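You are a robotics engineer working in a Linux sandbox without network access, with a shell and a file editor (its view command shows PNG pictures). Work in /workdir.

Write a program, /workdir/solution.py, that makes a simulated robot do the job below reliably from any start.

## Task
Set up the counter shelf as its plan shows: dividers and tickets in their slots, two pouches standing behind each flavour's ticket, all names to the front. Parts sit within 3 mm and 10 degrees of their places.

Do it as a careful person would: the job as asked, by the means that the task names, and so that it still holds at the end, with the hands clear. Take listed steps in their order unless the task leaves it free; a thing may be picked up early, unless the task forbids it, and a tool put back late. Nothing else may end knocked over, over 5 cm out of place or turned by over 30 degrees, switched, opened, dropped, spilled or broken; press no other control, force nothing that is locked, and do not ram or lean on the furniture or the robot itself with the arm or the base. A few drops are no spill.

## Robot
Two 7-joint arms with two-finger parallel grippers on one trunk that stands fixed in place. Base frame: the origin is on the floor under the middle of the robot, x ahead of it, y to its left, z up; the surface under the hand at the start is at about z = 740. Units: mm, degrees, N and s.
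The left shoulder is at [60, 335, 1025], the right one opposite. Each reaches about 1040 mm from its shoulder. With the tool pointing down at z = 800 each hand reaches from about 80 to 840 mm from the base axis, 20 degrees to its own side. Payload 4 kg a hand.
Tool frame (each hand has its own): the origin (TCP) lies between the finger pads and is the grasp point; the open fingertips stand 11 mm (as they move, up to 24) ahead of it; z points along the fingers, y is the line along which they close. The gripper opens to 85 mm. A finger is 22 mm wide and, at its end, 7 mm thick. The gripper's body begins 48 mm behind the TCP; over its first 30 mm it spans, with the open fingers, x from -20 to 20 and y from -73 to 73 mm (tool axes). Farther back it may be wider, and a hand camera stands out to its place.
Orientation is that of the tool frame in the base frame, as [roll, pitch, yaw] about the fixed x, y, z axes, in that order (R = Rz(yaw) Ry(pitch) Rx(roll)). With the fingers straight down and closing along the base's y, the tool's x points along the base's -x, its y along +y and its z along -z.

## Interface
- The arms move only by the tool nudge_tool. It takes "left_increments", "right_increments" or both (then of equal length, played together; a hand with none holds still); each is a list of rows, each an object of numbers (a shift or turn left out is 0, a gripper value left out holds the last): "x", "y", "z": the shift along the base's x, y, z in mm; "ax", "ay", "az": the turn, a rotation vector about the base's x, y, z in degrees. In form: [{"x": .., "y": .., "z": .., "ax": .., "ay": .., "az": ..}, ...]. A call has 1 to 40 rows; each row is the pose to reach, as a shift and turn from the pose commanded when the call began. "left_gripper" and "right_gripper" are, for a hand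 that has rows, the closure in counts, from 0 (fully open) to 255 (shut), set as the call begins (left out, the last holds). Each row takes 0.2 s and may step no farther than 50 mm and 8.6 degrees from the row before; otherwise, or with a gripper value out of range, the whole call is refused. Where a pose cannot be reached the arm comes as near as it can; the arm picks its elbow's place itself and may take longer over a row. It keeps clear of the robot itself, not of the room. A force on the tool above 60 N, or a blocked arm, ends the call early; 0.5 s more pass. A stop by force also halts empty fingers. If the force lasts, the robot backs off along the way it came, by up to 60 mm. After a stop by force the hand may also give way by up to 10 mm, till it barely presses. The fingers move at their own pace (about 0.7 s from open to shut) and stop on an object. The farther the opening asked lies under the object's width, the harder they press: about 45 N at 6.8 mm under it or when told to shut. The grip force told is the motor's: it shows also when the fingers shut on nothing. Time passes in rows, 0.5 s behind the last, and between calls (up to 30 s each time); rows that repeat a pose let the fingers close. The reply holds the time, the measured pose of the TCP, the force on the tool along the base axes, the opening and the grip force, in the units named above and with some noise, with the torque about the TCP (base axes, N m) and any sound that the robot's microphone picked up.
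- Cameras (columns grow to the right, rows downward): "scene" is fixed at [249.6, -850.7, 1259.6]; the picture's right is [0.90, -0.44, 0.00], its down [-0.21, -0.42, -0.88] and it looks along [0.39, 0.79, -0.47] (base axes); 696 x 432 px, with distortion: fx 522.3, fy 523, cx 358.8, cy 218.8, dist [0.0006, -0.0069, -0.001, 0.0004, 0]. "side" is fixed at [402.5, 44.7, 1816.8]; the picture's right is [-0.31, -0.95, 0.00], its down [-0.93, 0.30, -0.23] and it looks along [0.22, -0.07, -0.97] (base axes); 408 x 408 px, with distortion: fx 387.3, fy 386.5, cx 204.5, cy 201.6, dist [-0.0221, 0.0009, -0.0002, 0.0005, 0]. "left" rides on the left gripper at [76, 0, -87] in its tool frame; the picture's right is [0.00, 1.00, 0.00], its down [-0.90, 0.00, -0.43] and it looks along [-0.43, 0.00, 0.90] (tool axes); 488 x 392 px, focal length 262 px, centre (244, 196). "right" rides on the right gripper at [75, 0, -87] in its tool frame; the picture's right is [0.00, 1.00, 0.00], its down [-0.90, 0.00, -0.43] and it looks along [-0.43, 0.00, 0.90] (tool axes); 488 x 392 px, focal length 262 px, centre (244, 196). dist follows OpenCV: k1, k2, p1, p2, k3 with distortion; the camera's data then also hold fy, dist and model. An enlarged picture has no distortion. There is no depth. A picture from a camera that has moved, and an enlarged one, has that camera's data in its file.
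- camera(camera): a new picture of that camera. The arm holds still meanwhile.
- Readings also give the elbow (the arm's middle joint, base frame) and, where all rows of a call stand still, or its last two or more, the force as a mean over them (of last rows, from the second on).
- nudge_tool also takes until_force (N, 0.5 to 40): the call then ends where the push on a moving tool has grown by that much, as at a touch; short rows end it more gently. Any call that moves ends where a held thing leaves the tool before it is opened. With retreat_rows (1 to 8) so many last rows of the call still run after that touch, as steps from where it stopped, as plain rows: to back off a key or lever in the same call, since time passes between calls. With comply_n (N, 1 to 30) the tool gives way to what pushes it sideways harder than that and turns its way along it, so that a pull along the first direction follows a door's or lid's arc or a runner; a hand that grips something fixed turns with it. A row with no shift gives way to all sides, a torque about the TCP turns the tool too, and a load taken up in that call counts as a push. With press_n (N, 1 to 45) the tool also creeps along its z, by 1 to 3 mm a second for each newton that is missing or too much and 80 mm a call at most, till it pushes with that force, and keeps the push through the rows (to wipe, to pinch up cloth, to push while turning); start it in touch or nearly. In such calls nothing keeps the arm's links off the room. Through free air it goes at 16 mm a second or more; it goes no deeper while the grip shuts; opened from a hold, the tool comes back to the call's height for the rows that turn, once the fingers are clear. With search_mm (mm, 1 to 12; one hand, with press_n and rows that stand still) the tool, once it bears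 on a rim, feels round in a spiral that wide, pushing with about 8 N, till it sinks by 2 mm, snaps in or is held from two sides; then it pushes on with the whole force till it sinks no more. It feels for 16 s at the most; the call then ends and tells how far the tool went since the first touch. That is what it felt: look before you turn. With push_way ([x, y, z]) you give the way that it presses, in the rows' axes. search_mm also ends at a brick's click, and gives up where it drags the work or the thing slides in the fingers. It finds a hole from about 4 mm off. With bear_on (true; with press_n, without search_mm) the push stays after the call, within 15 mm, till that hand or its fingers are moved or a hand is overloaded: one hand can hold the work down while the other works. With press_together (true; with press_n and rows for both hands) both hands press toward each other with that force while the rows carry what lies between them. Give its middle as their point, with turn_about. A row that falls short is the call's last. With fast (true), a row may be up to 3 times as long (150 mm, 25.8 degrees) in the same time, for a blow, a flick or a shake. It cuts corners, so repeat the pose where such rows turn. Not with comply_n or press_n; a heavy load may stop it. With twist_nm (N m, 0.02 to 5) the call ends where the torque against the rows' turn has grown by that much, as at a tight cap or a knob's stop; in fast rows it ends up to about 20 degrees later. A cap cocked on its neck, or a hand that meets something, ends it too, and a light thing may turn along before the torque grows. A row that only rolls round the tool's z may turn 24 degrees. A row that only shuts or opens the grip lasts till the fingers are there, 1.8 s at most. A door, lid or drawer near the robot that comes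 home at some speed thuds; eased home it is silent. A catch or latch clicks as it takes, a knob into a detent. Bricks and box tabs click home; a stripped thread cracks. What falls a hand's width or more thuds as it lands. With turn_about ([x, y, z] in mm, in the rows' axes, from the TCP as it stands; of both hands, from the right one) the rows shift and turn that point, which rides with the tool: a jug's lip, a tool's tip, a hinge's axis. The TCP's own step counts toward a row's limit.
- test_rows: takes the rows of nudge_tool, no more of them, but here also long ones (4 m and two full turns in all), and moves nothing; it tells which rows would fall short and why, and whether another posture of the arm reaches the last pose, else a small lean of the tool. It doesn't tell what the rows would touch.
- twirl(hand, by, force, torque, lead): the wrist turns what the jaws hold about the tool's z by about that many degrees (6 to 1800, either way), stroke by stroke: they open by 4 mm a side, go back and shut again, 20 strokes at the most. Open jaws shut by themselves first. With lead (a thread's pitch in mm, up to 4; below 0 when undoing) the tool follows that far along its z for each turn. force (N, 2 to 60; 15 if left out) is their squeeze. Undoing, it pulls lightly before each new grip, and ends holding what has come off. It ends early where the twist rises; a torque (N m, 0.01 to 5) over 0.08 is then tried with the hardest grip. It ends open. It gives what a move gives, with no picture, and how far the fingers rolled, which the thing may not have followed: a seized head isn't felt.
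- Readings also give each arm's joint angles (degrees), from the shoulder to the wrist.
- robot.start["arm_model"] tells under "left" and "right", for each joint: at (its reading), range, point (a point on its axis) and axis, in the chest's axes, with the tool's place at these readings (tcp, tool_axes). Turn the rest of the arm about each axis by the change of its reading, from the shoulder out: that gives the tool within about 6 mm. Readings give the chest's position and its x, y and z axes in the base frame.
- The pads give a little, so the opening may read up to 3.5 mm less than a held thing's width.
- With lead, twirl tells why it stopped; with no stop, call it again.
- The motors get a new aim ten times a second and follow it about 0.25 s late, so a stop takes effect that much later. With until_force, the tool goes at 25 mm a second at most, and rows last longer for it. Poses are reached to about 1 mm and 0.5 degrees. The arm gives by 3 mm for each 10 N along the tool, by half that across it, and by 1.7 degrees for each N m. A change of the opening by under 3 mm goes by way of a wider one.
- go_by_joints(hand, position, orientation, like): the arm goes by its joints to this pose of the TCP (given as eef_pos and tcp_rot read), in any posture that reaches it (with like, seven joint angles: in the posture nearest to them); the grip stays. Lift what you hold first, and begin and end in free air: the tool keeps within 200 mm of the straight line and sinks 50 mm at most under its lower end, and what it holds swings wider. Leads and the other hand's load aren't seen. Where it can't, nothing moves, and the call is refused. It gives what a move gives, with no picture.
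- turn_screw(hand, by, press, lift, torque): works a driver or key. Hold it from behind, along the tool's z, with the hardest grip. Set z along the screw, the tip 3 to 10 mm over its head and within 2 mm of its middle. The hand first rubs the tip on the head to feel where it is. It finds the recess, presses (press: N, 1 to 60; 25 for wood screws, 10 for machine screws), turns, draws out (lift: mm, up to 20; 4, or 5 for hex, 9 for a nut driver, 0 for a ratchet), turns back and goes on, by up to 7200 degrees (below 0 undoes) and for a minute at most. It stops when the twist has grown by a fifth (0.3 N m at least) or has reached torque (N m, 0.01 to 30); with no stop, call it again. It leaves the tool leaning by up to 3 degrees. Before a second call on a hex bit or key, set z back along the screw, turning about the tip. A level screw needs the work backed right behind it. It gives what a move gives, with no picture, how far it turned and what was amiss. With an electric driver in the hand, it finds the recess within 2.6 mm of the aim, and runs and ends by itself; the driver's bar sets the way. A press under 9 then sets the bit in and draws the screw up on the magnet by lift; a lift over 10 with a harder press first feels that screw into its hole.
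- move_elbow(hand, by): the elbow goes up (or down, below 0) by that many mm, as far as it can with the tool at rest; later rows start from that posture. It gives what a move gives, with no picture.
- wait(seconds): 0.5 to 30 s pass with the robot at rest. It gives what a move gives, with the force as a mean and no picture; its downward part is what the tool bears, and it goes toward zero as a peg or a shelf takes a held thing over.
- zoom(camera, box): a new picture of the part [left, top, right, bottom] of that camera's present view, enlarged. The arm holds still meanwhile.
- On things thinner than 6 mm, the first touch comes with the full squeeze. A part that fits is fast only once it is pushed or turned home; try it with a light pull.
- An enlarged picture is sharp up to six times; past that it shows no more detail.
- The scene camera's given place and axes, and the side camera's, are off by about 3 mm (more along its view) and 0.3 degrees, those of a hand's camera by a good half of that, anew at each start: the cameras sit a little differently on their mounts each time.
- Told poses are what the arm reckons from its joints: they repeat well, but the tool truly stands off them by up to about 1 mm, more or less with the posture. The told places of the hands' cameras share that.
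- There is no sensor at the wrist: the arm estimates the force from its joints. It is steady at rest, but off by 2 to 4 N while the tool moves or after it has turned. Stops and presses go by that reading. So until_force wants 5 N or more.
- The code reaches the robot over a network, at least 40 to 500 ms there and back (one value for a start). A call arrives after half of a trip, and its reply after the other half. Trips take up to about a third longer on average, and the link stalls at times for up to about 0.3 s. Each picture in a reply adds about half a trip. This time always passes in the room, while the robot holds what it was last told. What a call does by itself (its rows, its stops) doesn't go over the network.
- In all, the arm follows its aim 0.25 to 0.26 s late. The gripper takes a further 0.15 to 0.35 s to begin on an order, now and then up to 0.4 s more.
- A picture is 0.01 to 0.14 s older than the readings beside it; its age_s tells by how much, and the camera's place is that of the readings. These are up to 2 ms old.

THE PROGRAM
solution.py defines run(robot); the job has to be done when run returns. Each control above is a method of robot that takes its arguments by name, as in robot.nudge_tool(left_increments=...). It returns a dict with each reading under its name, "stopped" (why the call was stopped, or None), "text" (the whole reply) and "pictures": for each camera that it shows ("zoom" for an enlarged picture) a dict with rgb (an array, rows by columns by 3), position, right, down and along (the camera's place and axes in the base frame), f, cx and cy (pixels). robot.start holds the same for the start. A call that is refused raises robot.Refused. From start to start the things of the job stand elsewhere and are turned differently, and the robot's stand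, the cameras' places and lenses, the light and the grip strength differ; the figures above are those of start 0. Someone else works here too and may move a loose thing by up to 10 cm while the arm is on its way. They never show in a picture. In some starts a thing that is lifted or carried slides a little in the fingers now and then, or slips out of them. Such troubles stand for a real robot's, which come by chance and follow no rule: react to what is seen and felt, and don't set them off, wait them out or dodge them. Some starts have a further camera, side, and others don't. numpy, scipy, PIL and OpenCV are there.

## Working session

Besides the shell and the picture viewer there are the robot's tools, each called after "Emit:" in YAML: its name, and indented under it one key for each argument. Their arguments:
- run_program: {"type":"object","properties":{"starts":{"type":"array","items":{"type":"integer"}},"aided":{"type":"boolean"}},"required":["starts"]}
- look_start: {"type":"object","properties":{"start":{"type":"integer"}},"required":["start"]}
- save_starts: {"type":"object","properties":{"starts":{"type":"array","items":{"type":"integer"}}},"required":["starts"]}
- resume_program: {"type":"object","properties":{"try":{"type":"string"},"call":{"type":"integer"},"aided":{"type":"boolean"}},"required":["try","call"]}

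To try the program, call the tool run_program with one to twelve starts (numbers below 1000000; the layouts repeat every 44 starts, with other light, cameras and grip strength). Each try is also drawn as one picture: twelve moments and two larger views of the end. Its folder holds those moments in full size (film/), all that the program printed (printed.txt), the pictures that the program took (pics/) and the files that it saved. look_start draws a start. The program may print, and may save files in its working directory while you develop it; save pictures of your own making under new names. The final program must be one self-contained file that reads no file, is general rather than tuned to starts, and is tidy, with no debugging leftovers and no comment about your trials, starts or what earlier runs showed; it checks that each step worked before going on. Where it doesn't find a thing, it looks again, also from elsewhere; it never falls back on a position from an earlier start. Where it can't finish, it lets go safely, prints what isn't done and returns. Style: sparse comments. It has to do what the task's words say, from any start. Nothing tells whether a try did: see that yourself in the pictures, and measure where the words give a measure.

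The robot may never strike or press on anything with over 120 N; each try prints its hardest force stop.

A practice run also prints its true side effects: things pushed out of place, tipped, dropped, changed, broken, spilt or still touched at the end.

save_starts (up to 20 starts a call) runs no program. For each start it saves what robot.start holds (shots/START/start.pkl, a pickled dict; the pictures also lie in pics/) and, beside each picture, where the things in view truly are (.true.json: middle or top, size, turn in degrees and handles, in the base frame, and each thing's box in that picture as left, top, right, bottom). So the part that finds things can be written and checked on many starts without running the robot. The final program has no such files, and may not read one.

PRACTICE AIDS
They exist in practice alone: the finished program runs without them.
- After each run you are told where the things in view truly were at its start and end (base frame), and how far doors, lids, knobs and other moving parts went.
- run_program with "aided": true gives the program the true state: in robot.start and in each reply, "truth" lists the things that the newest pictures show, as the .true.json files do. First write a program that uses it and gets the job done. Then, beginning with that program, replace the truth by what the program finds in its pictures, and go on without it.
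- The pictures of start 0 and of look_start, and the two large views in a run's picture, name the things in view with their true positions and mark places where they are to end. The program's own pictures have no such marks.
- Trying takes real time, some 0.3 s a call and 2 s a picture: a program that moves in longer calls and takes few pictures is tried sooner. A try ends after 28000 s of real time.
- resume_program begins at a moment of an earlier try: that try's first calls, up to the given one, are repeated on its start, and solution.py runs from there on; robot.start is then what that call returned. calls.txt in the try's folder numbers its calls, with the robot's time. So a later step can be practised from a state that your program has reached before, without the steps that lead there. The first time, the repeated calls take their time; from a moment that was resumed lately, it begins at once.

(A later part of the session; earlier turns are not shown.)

View /workdir/tmp/m_scene0.png

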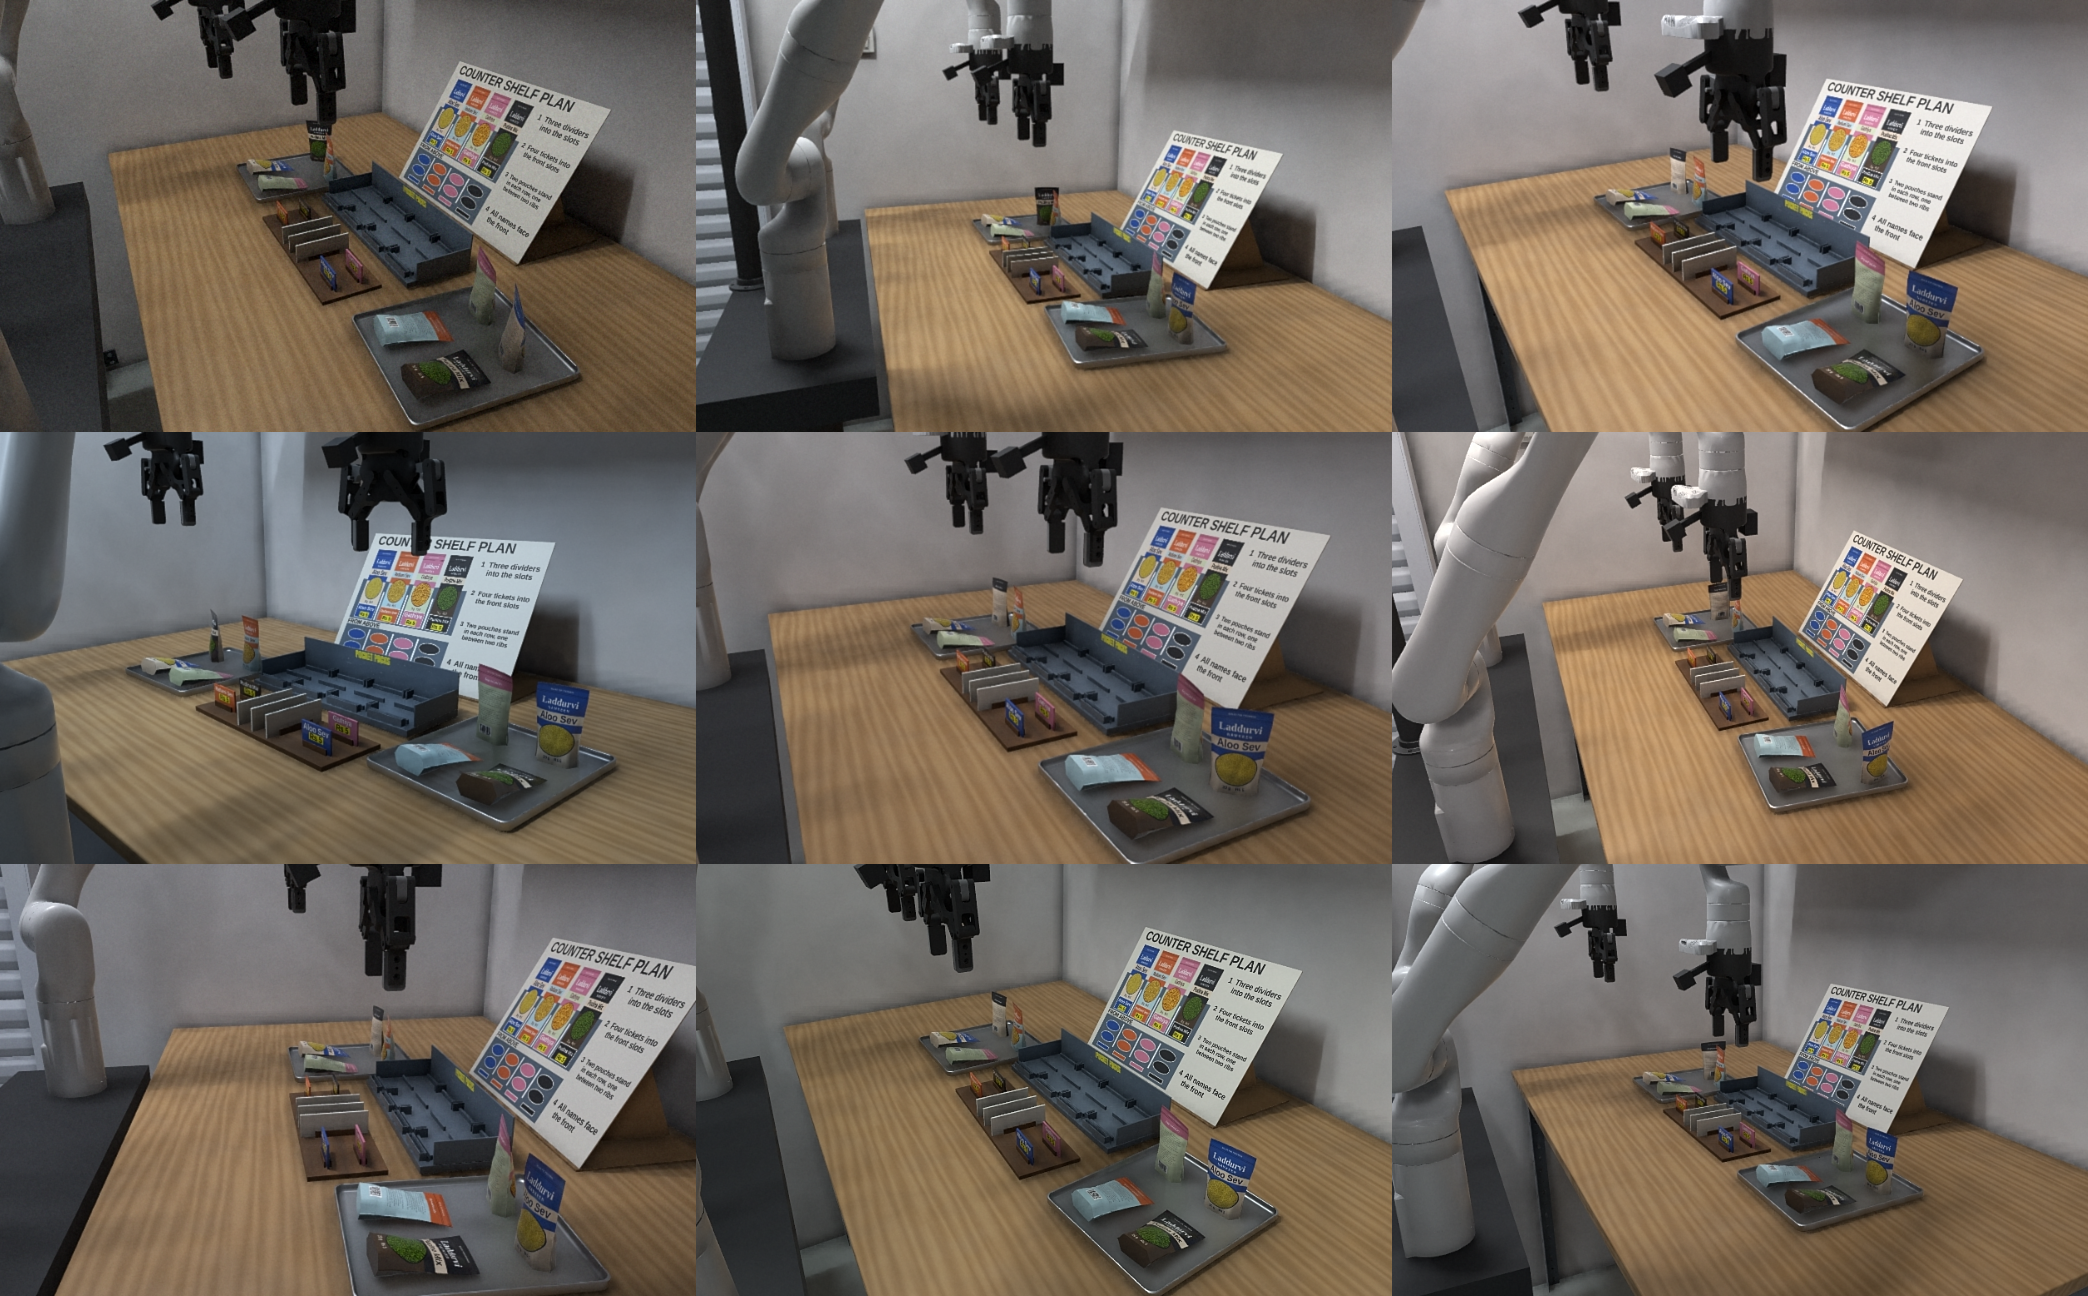

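```bash
cd /workdir; cat > tmp/l.py <<'E'
import json,glob,pickle
for s in range(32):
    th={}
    for f in glob.glob(f'shots/{s}/pics/*.true.json'):
        for t in json.load(open(f))['things']:
            th[(t['name'],t['tilt']>40,tuple(t['centre']))]=t
    fr=[t for k,t in th.items() if 'frame' in k[0]][0]
    o='%2d %4d %4d|'%(s,*fr['centre'][:2])
    for k,t in sorted(th.items()):
        if 'pouch' in k[0] or 'aloo sev t' in k[0]:
            o+=' %s%s %4d %4d %4d|'%(k[0].replace('small ','')[0],'L' if k[1] else 'S',t['centre'][0]-fr['centre'][0],t['centre'][1]-fr['centre'][1],t['yaw'])
    print(o,len(th))
E
python3 tmp/l.py
cat > solution.py <<'E'
import numpy as np, pickle
from scipy.spatial.transform import Rotation as Rot
def run(robot):
    st={'r':robot.start}
    def pose(h):
        r=st['r']; return np.array(r[h+'_eef_pos']),Rot.from_euler('xyz',r[h+'_tcp_rot'],degrees=True)
    def go(h,p,R):
        p0,R0=pose(h); d=np.array(p)-p0; rv=(R*R0.inv()).as_rotvec(degrees=True)
        n=int(max(np.linalg.norm(d)/40,np.linalg.norm(rv)/8))+1
        rows=[dict(zip(('x','y','z','ax','ay','az'),map(float,np.r_[d,rv]*(i+1)/n))) for i in range(n)]
        rows+=rows[-1:]*2
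        st['r']=robot.nudge_tool(**{h+'_increments':rows})
        print(st['r']['text'], list(st['r']['pictures']), list(st['r']))
    D=Rot.from_euler('xyz',[180,0,180],degrees=True)
    def tilt(a): return Rot.from_euler('y',a,degrees=True)*D
    r=robot.zoom(camera='scene',box=[390,50,630,270]); print(r['text'],{k:(v if k!='rgb' else v.shape) for k,v in r['pictures']['zoom'].items()})
    robot.zoom(camera='scene',box=[310,150,490,300])
    robot.zoom(camera='scene',box=[255,185,390,310])
    go('left',[450,350,1050],D)
    go('right',[660,-70,960],D)
    r=robot.camera(camera='right'); print(r['text'])
    r=robot.zoom(camera='right',box=[60,60,260,220]); print(r['text'],{k:(v if k!='rgb' else v.shape) for k,v in r['pictures']['zoom'].items()})
    go('right',[700,-140,880],D)
    robot.camera(camera='right')
    robot.zoom(camera='right',box=[100,0,388,231])
    go('right',[560,-70,880],D)
    robot.camera(camera='right')
    robot.zoom(camera='right',box=[50,0,438,231])
    go('right',[620,-400,950],D)
    robot.camera(camera='right')
    robot.zoom(camera='right',box=[100,30,388,281])
E
```

```text
 0  698  -70| aS -176 -115  -90| aS  -21 -389   60| aL -113  393  -88| gS    4 -292   76| gL -118  283   84| pS   25  402  -41| pL -124 -379  -93| rS    2  281 -102| rL -114 -282   79| 16
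 1  648 -120| aS -176 -115  -90| aS   -9 -378  -87| aL -119  382  -86| gS    0 -277   77| gL -119  271   87| pS    0  352   -9| pL -126 -365  -92| rS    0  274 -100| rL -117 -268   80| 16
 2  698  -20| aS -176 -115  -90| aS  -22 -371  -80| aL -119  382  -86| gS  -25 -269   84| gL -119  271   87| pS   -1  377   96| pL -140 -371  -85| rS    0  274 -100| rL -143 -274   87| 16
 3  648 -120| aS -191 -130  -92| aS    7 -376  -87| aL -119  382  -86| gS   15 -275   77| gL -119  271   87| pS  -10  389 -113| pL -110 -363  -92| rS    0  274 -100| rL -102 -267   80| 16
 4  648   30| aS -176 -115  -90| aS    1 -366  -45| aL -119  382  -86| gS    3 -275   83| gL -119  271   87| pS   -1  377   96| pL -114 -374  -86| rS    0  274 -100| rL -114 -277   86| 16
 5  698  -20| aS -176 -115  -90| aS   -6 -404   10| aL -119  382  -86| gS    2 -282   76| gL -119  271   87| pS  -12  381  179| pL -126 -368  -93| rS    0  274 -100| rL -116 -271   79| 16
 6  648   80| aS -182 -129  -90| aS    2 -380  -85| aL -119  381  -86| gS    8 -279   79| gL -119  271   87| pS    0  376   96| pL -115 -370  -90| rS    0  274 -100| rL -110 -274   82| 16
 7  698  -70| aS -187 -126  -93| aS   -1 -373  -77| aL -119  382  -86| gS  -10 -273   87| gL -119  271   87| pS   -1  377   96| pL -118 -382  -81| rS    0  274 -100| rL -127 -285   91| 16
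 8  748 -120| aS -176 -115  -90| aS  -20 -388  -83| aL -119  382  -86| gS  -19 -287   81| gL -119  271   87| pS   14  348  162| pL -138 -384  -87| rS    0  274 -100| rL -137 -287   85| 16
 9  648   80| aS -176 -115  -90| aS    3 -368  -78| aL -119  382  -86| gS   -5 -267   86| gL -119  271   87| pS  -17  377   73| pL -115 -374  -82| rS    0  274 -100| rL -122 -277   90| 16
10  748  -20| aS -176 -115  -90| aS   -9 -393  -83| aL -119  382  -86| gS   -6 -291   81| gL -119  271   87| pS   17  369  117| pL -126 -387  -88| rS    0  274 -100| rL -124 -290   84| 16
11  742   75| aS -178 -134  -91| aS    2 -368  -84| aL -113  386  -86| gS    5 -266   80| gL -113  276   87| pS   -7  375  129| pL -116 -361  -89| rS    6  279 -100| rL -112 -264   83| 16
12  693  -31| aS -171 -104  -90| aS    0 -374  -83| aL -114  393  -86| gS    2 -273   81| gL -114  282   87| pS    4  388   96| pL -118 -369  -88| rS    5  285 -100| rL -115 -272   84| 16
13  648   30| aS -176 -115  -90| aS  -21 -386  -81| aL -119  381  -86| gS  -23 -284   83| gL -119  271   87| pS    0  376   96| pL -139 -386  -85| rS    0  274 -100| rL -141 -289   87| 16
14  648  -70| aS -176 -115  -90| aS   -9 -383  -84| aL -119  381  -86| gS   -6 -282   80| gL -119  271   87| pS    0  376   96| pL -127 -377  -88| rS    0  274 -100| rL -124 -280   83| 16
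15  748  -20| aS -176 -115  -90| aS   -7 -384    4| aL -118  381  -85| gS  -29 -281   83| gL -117  270   88| pS   17  361   53| pL -144 -382  -85| rS    2  275  -99| rL -147 -285   87| 16
16  748  -70| aS -176 -115  -90| aS    1 -375  -86| aL -119  382  -86| gS    8 -274   78| gL -119  271   87| pS   -1  377   96| pL -117 -364  -91| rS    0  274 -100| rL -110 -267   81| 16
17  748  -20| aS -176 -115  -90| aS   18 -350 -167| aL -119  382  -86| gS   13 -269   83| gL -119  271   87| pS  -10  364   49| pL -104 -369  -86| rS    0  274 -100| rL -105 -272   86| 16
18  748  -70| aS -176 -131  -89| aS   22 -389  149| aL -119  382  -86| gS  -11 -280   89| gL -119  271   87| pS    2  396  -98| pL -117 -391  -80| rS    0  274 -100| rL -128 -294   92| 16
19  648   80| aS -176 -115  -90| aS   -5 -394  -84| aL -119  382  -86| gS   -2 -293   80| gL -119  271   87| pS   -1  377   96| pL -122 -388  -88| rS    0  274 -100| rL -119 -291   84| 16
20  691  -75| aS -169 -110  -90| aS  -12 -373  -81| aL -112  387  -86| gS  -13 -271   83| gL -112  276   87| pS    6  382   96| pL -129 -371  -86| rS    7  279 -100| rL -130 -274   86| 16
21  698  -20| aS -176 -115  -90| aS  -14 -373 -122| aL -119  381  -86| gS  -16 -281   82| gL -119  271   87| pS    0  376   96| pL -134 -380  -87| rS    0  274 -100| rL -133 -283   85| 16
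22  696  -25| aS -174 -110  -90| aS   18 -389 -143| aL -117  387  -86| gS   13 -279   77| gL -117  276   87| pS    1  382   96| pL -112 -367  -92| rS    2  279 -100| rL -104 -270   80| 16
23  698  -20| aS -176 -115  -90| aS    5 -395  -85| aL -119  382  -86| gS    9 -293   79| gL -119  271   87| pS   15  375  150| pL -113 -387  -89| rS    0  274 -100| rL -108 -290   83| 16
24  648  -70| aS -174 -129  -89| aS  -13 -392  -86| aL -119  382  -86| gS   -7 -290   78| gL -119  271   87| pS   -1  377   96| pL -131 -381  -91| rS    0  274 -100| rL -124 -284   81| 16
25  698  -20| aS -190 -125  -93| aS   10 -373  -74| aL -119  381  -86| gS   -4 -273   90| gL -119  271   87| pS    0  376   96| pL -108 -386  -79| rS    0  274 -100| rL -120 -290   93| 16
26  698   30| aS -192 -123  -92| aS  -36 -377 -106| aL -119  382  -86| gS  -21 -274   82| gL -119  271   87| pS   -1  377   96| pL -139 -373  -87| rS    0  274 -100| rL -138 -275   85| 16
27  698  -20| aS -176 -115  -90| aS    6 -389  -82| aL -119  382  -86| gS    6 -288   82| gL -119  271   87| pS   -1  377   96| pL -112 -386  -87| rS    0  274 -100| rL -112 -289   85| 16
28  698  -20| aS -186 -125  -92| aS   16 -371  -81| aL -131  390  -82| gS   14 -270   83| gL -124  279   91| pS   -3  407  -87| pL -102 -371  -86| rS   -5  290  -96| rL -104 -274   86| 16
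29  698   80| aS -176 -115  -90| aS  -23 -394  -83| aL -119  381  -86| gS  -21 -293   81| gL -119  271   87| pS    0  376   96| pL -141 -389  -88| rS    0  274 -100| rL -139 -292   84| 16
30  698  -20| aS -189 -124  -91| aS  -17 -373 -122| aL -119  382  -86| gS  -20 -264   87| gL -119  271   87| pS   -1  377   96| pL -129 -373  -82| rS    0  274 -100| rL -137 -276   90| 16
31  698  -20| aS -176 -115  -90| aS    4 -363  -81| aL -119  381  -86| gS    2 -262   83| gL -119  271   87| pS    0  376   96| pL -114 -363  -86| rS    0  274 -100| rL -116 -266   86| 16
```

Emit:
run_program:
  starts: [0]
  aided: true

```text
start 0: the program ran to its end; ended at 14 s after 16 calls; force stops 0; side effects: none; picture: runs/003_start0/film.png
truly, at the start (base frame, mm): counter shelf frame middle [698.0, -70.0, 777.0], turned -90.0 degrees; row divider middle [546.0, -34.0, 766.0], turned -90.0 degrees; row divider middle [546.0, -70.0, 766.0], turned -90.0 degrees; row divider middle [546.0, -106.0, 766.0], turned -90.0 degrees; aloo sev ticket middle [522.0, -185.0, 766.0], turned -90.0 degrees; small aloo sev pouch middle [585.0, 323.0, 755.0], turned -88.0 degrees; small aloo sev pouch middle [677.0, -459.0, 796.0], turned 60.0 degrees; ratlami sev ticket middle [522.0, 45.0, 766.0], turned -90.0 degrees; small ratlami sev pouch middle [584.0, -352.0, 755.0], turned 79.0 degrees; small ratlami sev pouch middle [700.0, 211.0, 797.0], turned -102.0 degrees; gathiya ticket middle [570.0, -185.0, 766.0], turned -90.0 degrees; small gathiya pouch middle [580.0, 213.0, 754.0], turned 84.0 degrees; small gathiya pouch middle [702.0, -362.0, 796.0], turned 76.0 degrees; pudina mix ticket middle [570.0, 45.0, 766.0], turned -90.0 degrees; small pudina mix pouch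 middle [574.0, -449.0, 755.0], turned -93.0 degrees; small pudina mix pouch middle [723.0, 332.0, 796.0], turned -41.0 degrees
truly, at the end (base frame, mm): counter shelf frame middle [698.0, -70.0, 777.0], turned -90.0 degrees; row divider middle [546.0, -34.0, 766.0], turned -90.0 degrees; row divider middle [546.0, -70.0, 766.0], turned -90.0 degrees; row divider middle [546.0, -106.0, 766.0], turned -90.0 degrees; aloo sev ticket middle [522.0, -185.0, 766.0], turned -90.0 degrees; small aloo sev pouch middle [585.0, 323.0, 755.0], turned -88.0 degrees; small aloo sev pouch middle [677.0, -459.0, 796.0], turned 60.0 degrees; ratlami sev ticket middle [522.0, 45.0, 766.0], turned -90.0 degrees; small ratlami sev pouch middle [584.0, -352.0, 755.0], turned 79.0 degrees; small ratlami sev pouch middle [700.0, 211.0, 797.0], turned -102.0 degrees; gathiya ticket middle [570.0, -185.0, 766.0], turned -90.0 degrees; small gathiya pouch middle [580.0, 213.0, 754.0], turned 84.0 degrees; small gathiya pouch middle [702.0, -362.0, 796.0], turned 76.0 degrees; pudina mix ticket middle [570.0, 45.0, 766.0], turned -90.0 degrees; small pudina mix pouch middle [574.0, -449.0, 755.0], turned -93.0 degrees; small pudina mix pouch middle [723.0, 332.0, 796.0], turned -41.0 degrees

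left_force: [1.0, 0.5, 1.1]
left_mean force: [1.03, 0.58, 0.9]
left_torque: [-0.19, 0.2, -0.06]
left_gripper_width: 85.2
left_gripper_force: 0.0
left_joint angles: [-32.2, 15.2, -37.6, 91.6, 9.4, 76.4, 173.4]
left_elbow: [146.1, 392.1, 1432.0]
right_eef_pos: [559.9, -70.6, 880.1]
right_tcp_rot: [-179.9, 0.0, -180.0]
right_force: [0.4, 0.6, -0.6]
right_mean force: [-0.24, 0.52, -0.37]
right_torque: [-0.01, 0.06, -0.04]
right_gripper_width: 85.2
right_gripper_force: 0.0
right_joint angles: [1.2, 55.2, -57.2, 73.6, 45.8, 74.6, 121.9]
right_elbow: [402.9, -331.0, 1269.2]
right joints allow a turn about the tool's z of: [360.0, -60.0]
chest position: [0.1, 0.1, 1024.8]
chest axes: [[1.0, 0.0, 0.0], [0.0, 1.0, 0.0], [0.0, 0.0, 1.0]] [] ['stopped', 'text', 'clock', 'left_eef_pos', 'left_tcp_rot', 'left_force', 'left_mean force', 'left_torque', 'left_gripper_width', 'left_gripper_force', 'left_joint angles', 'left_elbow', 'right_eef_pos', 'right_tcp_rot', 'right_force', 'right_mean force', 'right_torque', 'right_gripper_width', 'right_gripper_force', 'right_joint angles', 'right_elbow', "right joints allow a turn about the tool's z of", 'chest position', 'chest axes', 'truth', 'pictures']
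clock: 13.8
left_eef_pos: [449.8, 349.7, 1050.0]
left_tcp_rot: [-179.9, 0.1, 180.0]
left_force: [0.4, -0.3, 0.3]
left_mean force: [0.38, -0.23, 0.83]
left_torque: [-0.14, 0.04, -0.05]
left_gripper_width: 85.2
left_gripper_force: 0.1
left_joint angles: [-32.2, 15.2, -37.6, 91.6, 9.4, 76.4, 173.4]
left_elbow: [146.1, 392.1, 1432.0]
right_eef_pos: [620.3, -399.4, 950.5]
right_tcp_rot: [179.7, 0.1, -179.9]
right_force: [-0.1, 0.3, -0.2]
right_mean force: [-0.05, 0.37, -0.01]
right_torque: [-0.02, -0.01, -0.12]
right_gripper_width: 85.2
right_gripper_force: 0.0
right_joint angles: [-33.6, 52.3, -62.2, 67.0, 44.5, 84.1, 158.8]
right_elbow: [329.0, -519.0, 1287.0]
right joints allow a turn about the tool's z of: [360.0, -20.0]
chest position: [0.1, 0.1, 1024.8]
chest axes: [[1.0, -0.0001, 0.0], [0.0001, 1.0, 0.0], [0.0, 0.0, 1.0]] [] ['stopped', 'text', 'clock', 'left_eef_pos', 'left_tcp_rot', 'left_force', 'left_mean force', 'left_torque', 'left_gripper_width', 'left_gripper_force', 'left_joint angles', 'left_elbow', 'right_eef_pos', 'right_tcp_rot', 'right_force', 'right_mean force', 'right_torque', 'right_gripper_width', 'right_gripper_force', 'right_joint angles', 'right_elbow', "right joints allow a turn about the tool's z of", 'chest position', 'chest axes', 'truth', 'pictures']
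```

```bash
cd /workdir; ls -R runs/003_start0; cat runs/003_start0/calls.txt | cut -c1-200; head -c 3500 runs/003_start0/printed.txt; python3 -c "
from PIL import Image;import glob
for f in sorted(glob.glob('runs/003_start0/pics/*.png')): print(f,Image.open(f).size)"
```

```text
runs/003_start0:
calls.txt
film
film.png
pics
printed.txt
solution.py

runs/003_start0/film:
00_0s.png
01_0s.png
02_6s.png
03_6s.png
04_6s.png
05_6s.png
06_14s.png
07_14s.png
08_14s.png
09_14s.png
10_14s.png
11_14s.png

runs/003_start0/pics:
000_left.json
000_left.png
000_right.json
000_right.png
000_scene.json
000_scene.png
000_side.json
000_side.png
001_zoom.json
001_zoom.png
002_zoom.json
002_zoom.png
003_zoom.json
003_zoom.png
007_right.json
007_right.png
008_zoom.json
008_zoom.png
010_right.json
010_right.png
011_zoom.json
011_zoom.png
013_right.json
013_right.png
014_zoom.json
014_zoom.png
017_right.json
017_right.png
018_zoom.json
018_zoom.png
1 0.1 s zoom
2 0.4 s zoom
3 0.6 s zoom
4 3.2 s nudge_tool
5 5.8 s nudge_tool
6 6.0 s camera
7 6.3 s zoom
8 8.0 s nudge_tool
9 8.2 s camera
10 8.4 s zoom
11 10.4 s nudge_tool
12 10.6 s camera
13 10.8 s zoom
14 13.8 s nudge_tool
15 13.9 s camera
16 14.2 s zoom
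1.98 times; it has an f, cx and cy of its own {'position': array([ 249.6, -850.7, 1259.6]), 'right': array([ 0.898 , -0.4399,  0.    ]), 'down': array([-0.2081, -0.4247, -0.8811]), 'along': array([ 0.3876,  0.7912, -0.473 ]), 'f': 1031.9, 'cx': 49.2, 'cy': 332.7, 'age_s': 0.077, 'rgb': (434, 696, 3)}
clock: 3.2
left_eef_pos: [449.7, 349.9, 1050.1]
left_tcp_rot: [-179.9, 0.1, 180.0]
left_force: [0.2, -1.3, 1.2]
left_mean force: [0.53, -0.41, 1.04]
left_torque: [0.09, 0.0, -0.05]
left_gripper_width: 85.2
left_gripper_force: 0.1
left_joint angles: [-32.2, 15.1, -37.6, 91.6, 9.3, 76.4, 173.4]
left_elbow: [146.1, 392.1, 1432.0]
right_eef_pos: [478.6, -259.0, 1075.9]
right_tcp_rot: [-180.0, 0.2, 179.9]
right_force: [-0.6, 1.1, -0.2]
right_mean force: [-0.64, 0.69, -0.07]
right_torque: [-0.16, -0.02, -0.04]
right_gripper_width: 85.2
right_gripper_force: 0.0
right_joint angles: [-33.5, 31.4, -73.4, 81.2, 30.1, 88.9, 142.1]
right_elbow: [233.0, -456.1, 1387.2]
left joints allow a turn about the tool's z of: [50.0, -360.0]
chest position: [0.1, 0.1, 1024.8]
chest axes: [[1.0, 0.0, 0.0], [0.0, 1.0, 0.0], [0.0, 0.0, 1.0]] [] ['stopped', 'text', 'clock', 'left_eef_pos', 'left_tcp_rot', 'left_force', 'left_mean force', 'left_torque', 'left_gripper_width', 'left_gripper_force', 'left_joint angles', 'left_elbow', 'right_eef_pos', 'right_tcp_rot', 'right_force', 'right_mean force', 'right_torque', 'right_gripper_width', 'right_gripper_force', 'right_joint angles', 'right_elbow', "left joints allow a turn about the tool's z of", 'chest position', 'chest axes', 'truth', 'pictures']
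clock: 5.8
left_eef_pos: [449.7, 349.6, 1050.1]
left_tcp_rot: [-179.9, 0.1, 180.0]
left_force: [0.1, 0.5, 0.3]
left_mean force: [0.1, 0.17, 0.46]
left_torque: [-0.18, 0.13, 0.01]
left_gripper_width: 85.2
left_gripper_force: 0.0
left_joint angles: [-32.2, 15.2, -37.6, 91.6, 9.4, 76.4, 173.4]
left_elbow: [146.1, 392.1, 1432.0]
right_eef_pos: [660.0, -70.5, 960.4]
right_tcp_rot: [-179.9, 0.0, -180.0]
right_force: [-0.7, 0.0, -1.1]
right_mean force: [-0.15, 0.05, -0.03]
right_torque: [0.0, -0.06, 0.02]
right_gripper_width: 85.2
right_gripper_force: 0.0
right_joint angles: [10.7, 60.8, -54.1, 35.6, 45.3, 95.7, 141.0]
right_elbow: [420.0, -270.0, 1234.0]
right joints allow a turn about the tool's z of: [330.0, -30.0]
chest position: [0.1, 0.1, 1024.8]
chest axes: [[1.0, 0.0, 0.0], [0.0, 1.0, 0.0], [0.0, 0.0, 1.0]] [] ['stopped', 'text', 'clock', 'left_eef_pos', 'left_tcp_rot', 'left_force', 'left_mean force', 'left_torque', 'left_gripper_width', 'left_gripper_force', 'left_joint angles', 'left_elbow', 'right_eef_pos', 'right_tcp_rot', 'right_force', 'right_mean force', 'right_torque', 'right_gripper_width', 'right_gripper_force', 'right_joint angles', 'right_elbow', "right joints allow a turn about the tool's z of", 'chest position', 'chest axes', 'truth', 'pictures']
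taken
2.44 times; it has an f, cx and cy of its own {'position': array([ 585.2,  -69.3, 1046.4]), 'right': array([ 2.e-04,  1.e+00, -9.e-04]), 'down': array([9.028e-01, 2.000e-04, 4.301e-01]), 'along': array([ 4.301e-01, -8.000e-04, -9.028e-01]), 'f': 638.7, 'cx': 449.0, 'cy': 332.6, 'age_s': 0.038, 'rgb': (392, 488, 3)}
clock: 8.0
left_eef_pos: [449.9, 349.5, 1050.1]
left_tcp_rot: [-179.9, 0.1, 180.0]
left_force: [1.7, 1.1, 0.3]
left_mean force: [1.26, 1.2, 0.33]
left_torque: [-0.28, 0.38, 0.0]
left_gripper_width: 85.2
left_gripper_force: 0.0
left_joint angles: [-32.2, 15.2, -37.6, 91.6, 9.4, 76.4, 173.4]
left_elbow: [runs/003_start0/pics/000_left.png (488, 392)
runs/003_start0/pics/000_right.png (488, 392)
runs/003_start0/pics/000_scene.png (696, 432)
runs/003_start0/pics/000_side.png (408, 408)
runs/003_start0/pics/001_zoom.png (696, 434)
runs/003_start0/pics/002_zoom.png (696, 434)
runs/003_start0/pics/003_zoom.png (696, 434)
runs/003_start0/pics/007_right.png (488, 392)
runs/003_start0/pics/008_zoom.png (488, 392)
runs/003_start0/pics/010_right.png (488, 392)
runs/003_start0/pics/011_zoom.png (488, 392)
runs/003_start0/pics/013_right.png (488, 392)
runs/003_start0/pics/014_zoom.png (488, 392)
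runs/003_start0/pics/017_right.png (488, 392)
runs/003_start0/pics/018_zoom.png (488, 392)
```

View /workdir/runs/003_start0/film.png

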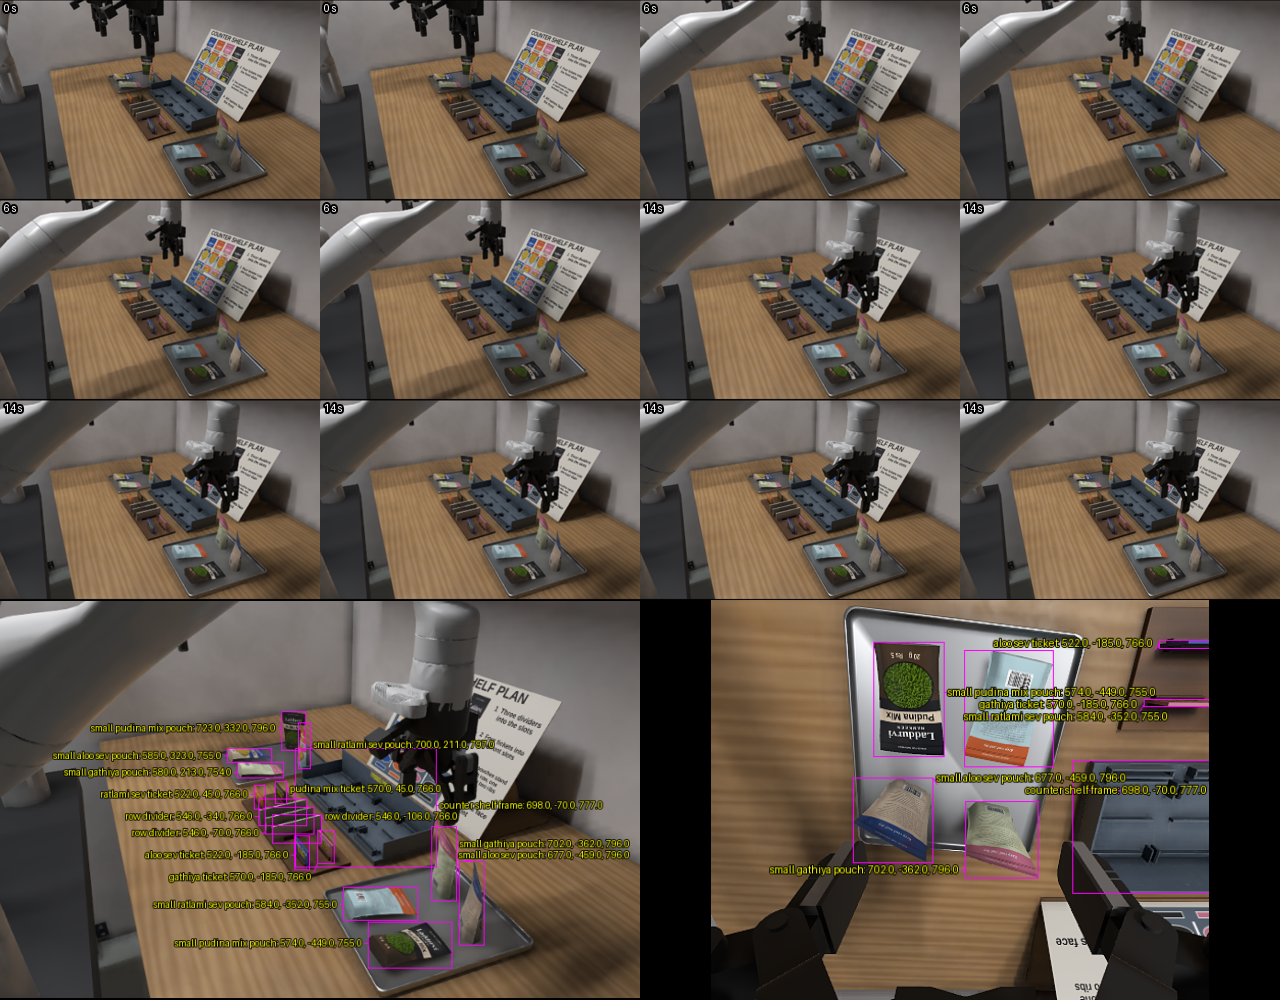

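```bash
cd /workdir; cat > tmp/mont.py <<'E'
import sys,cv2,numpy as np
def mont(out,ims,cols=2,scale=1.0):
    ims=[cv2.imread(i) if isinstance(i,str) else i for i in ims]
    if scale!=1: ims=[cv2.resize(i,None,fx=scale,fy=scale,interpolation=cv2.INTER_CUBIC if scale>1 else cv2.INTER_AREA) for i in ims]
    H=max(i.shape[0] for i in ims);W=max(i.shape[1] for i in ims)
    rows=(len(ims)+cols-1)//cols
    o=np.zeros((rows*H,cols*W,3),np.uint8)
    for k,i in enumerate(ims): o[k//cols*H:k//cols*H+i.shape[0],k%cols*W:k%cols*W+i.shape[1]]=i
    cv2.imwrite(out,o)
if __name__=='__main__':
    mont(sys.argv[1],sys.argv[4:],int(sys.argv[2]),float(sys.argv[3]))
E
P=runs/003_start0/pics; python3 tmp/mont.py tmp/a.png 2 1.2 $P/001_zoom.png $P/002_zoom.png $P/003_zoom.png; python3 tmp/mont.py tmp/b.png 3 1.35 $P/007_right.png $P/008_zoom.png $P/010_right.png $P/011_zoom.png $P/014_zoom.png $P/018_zoom.png
```

```text
(no output)
```

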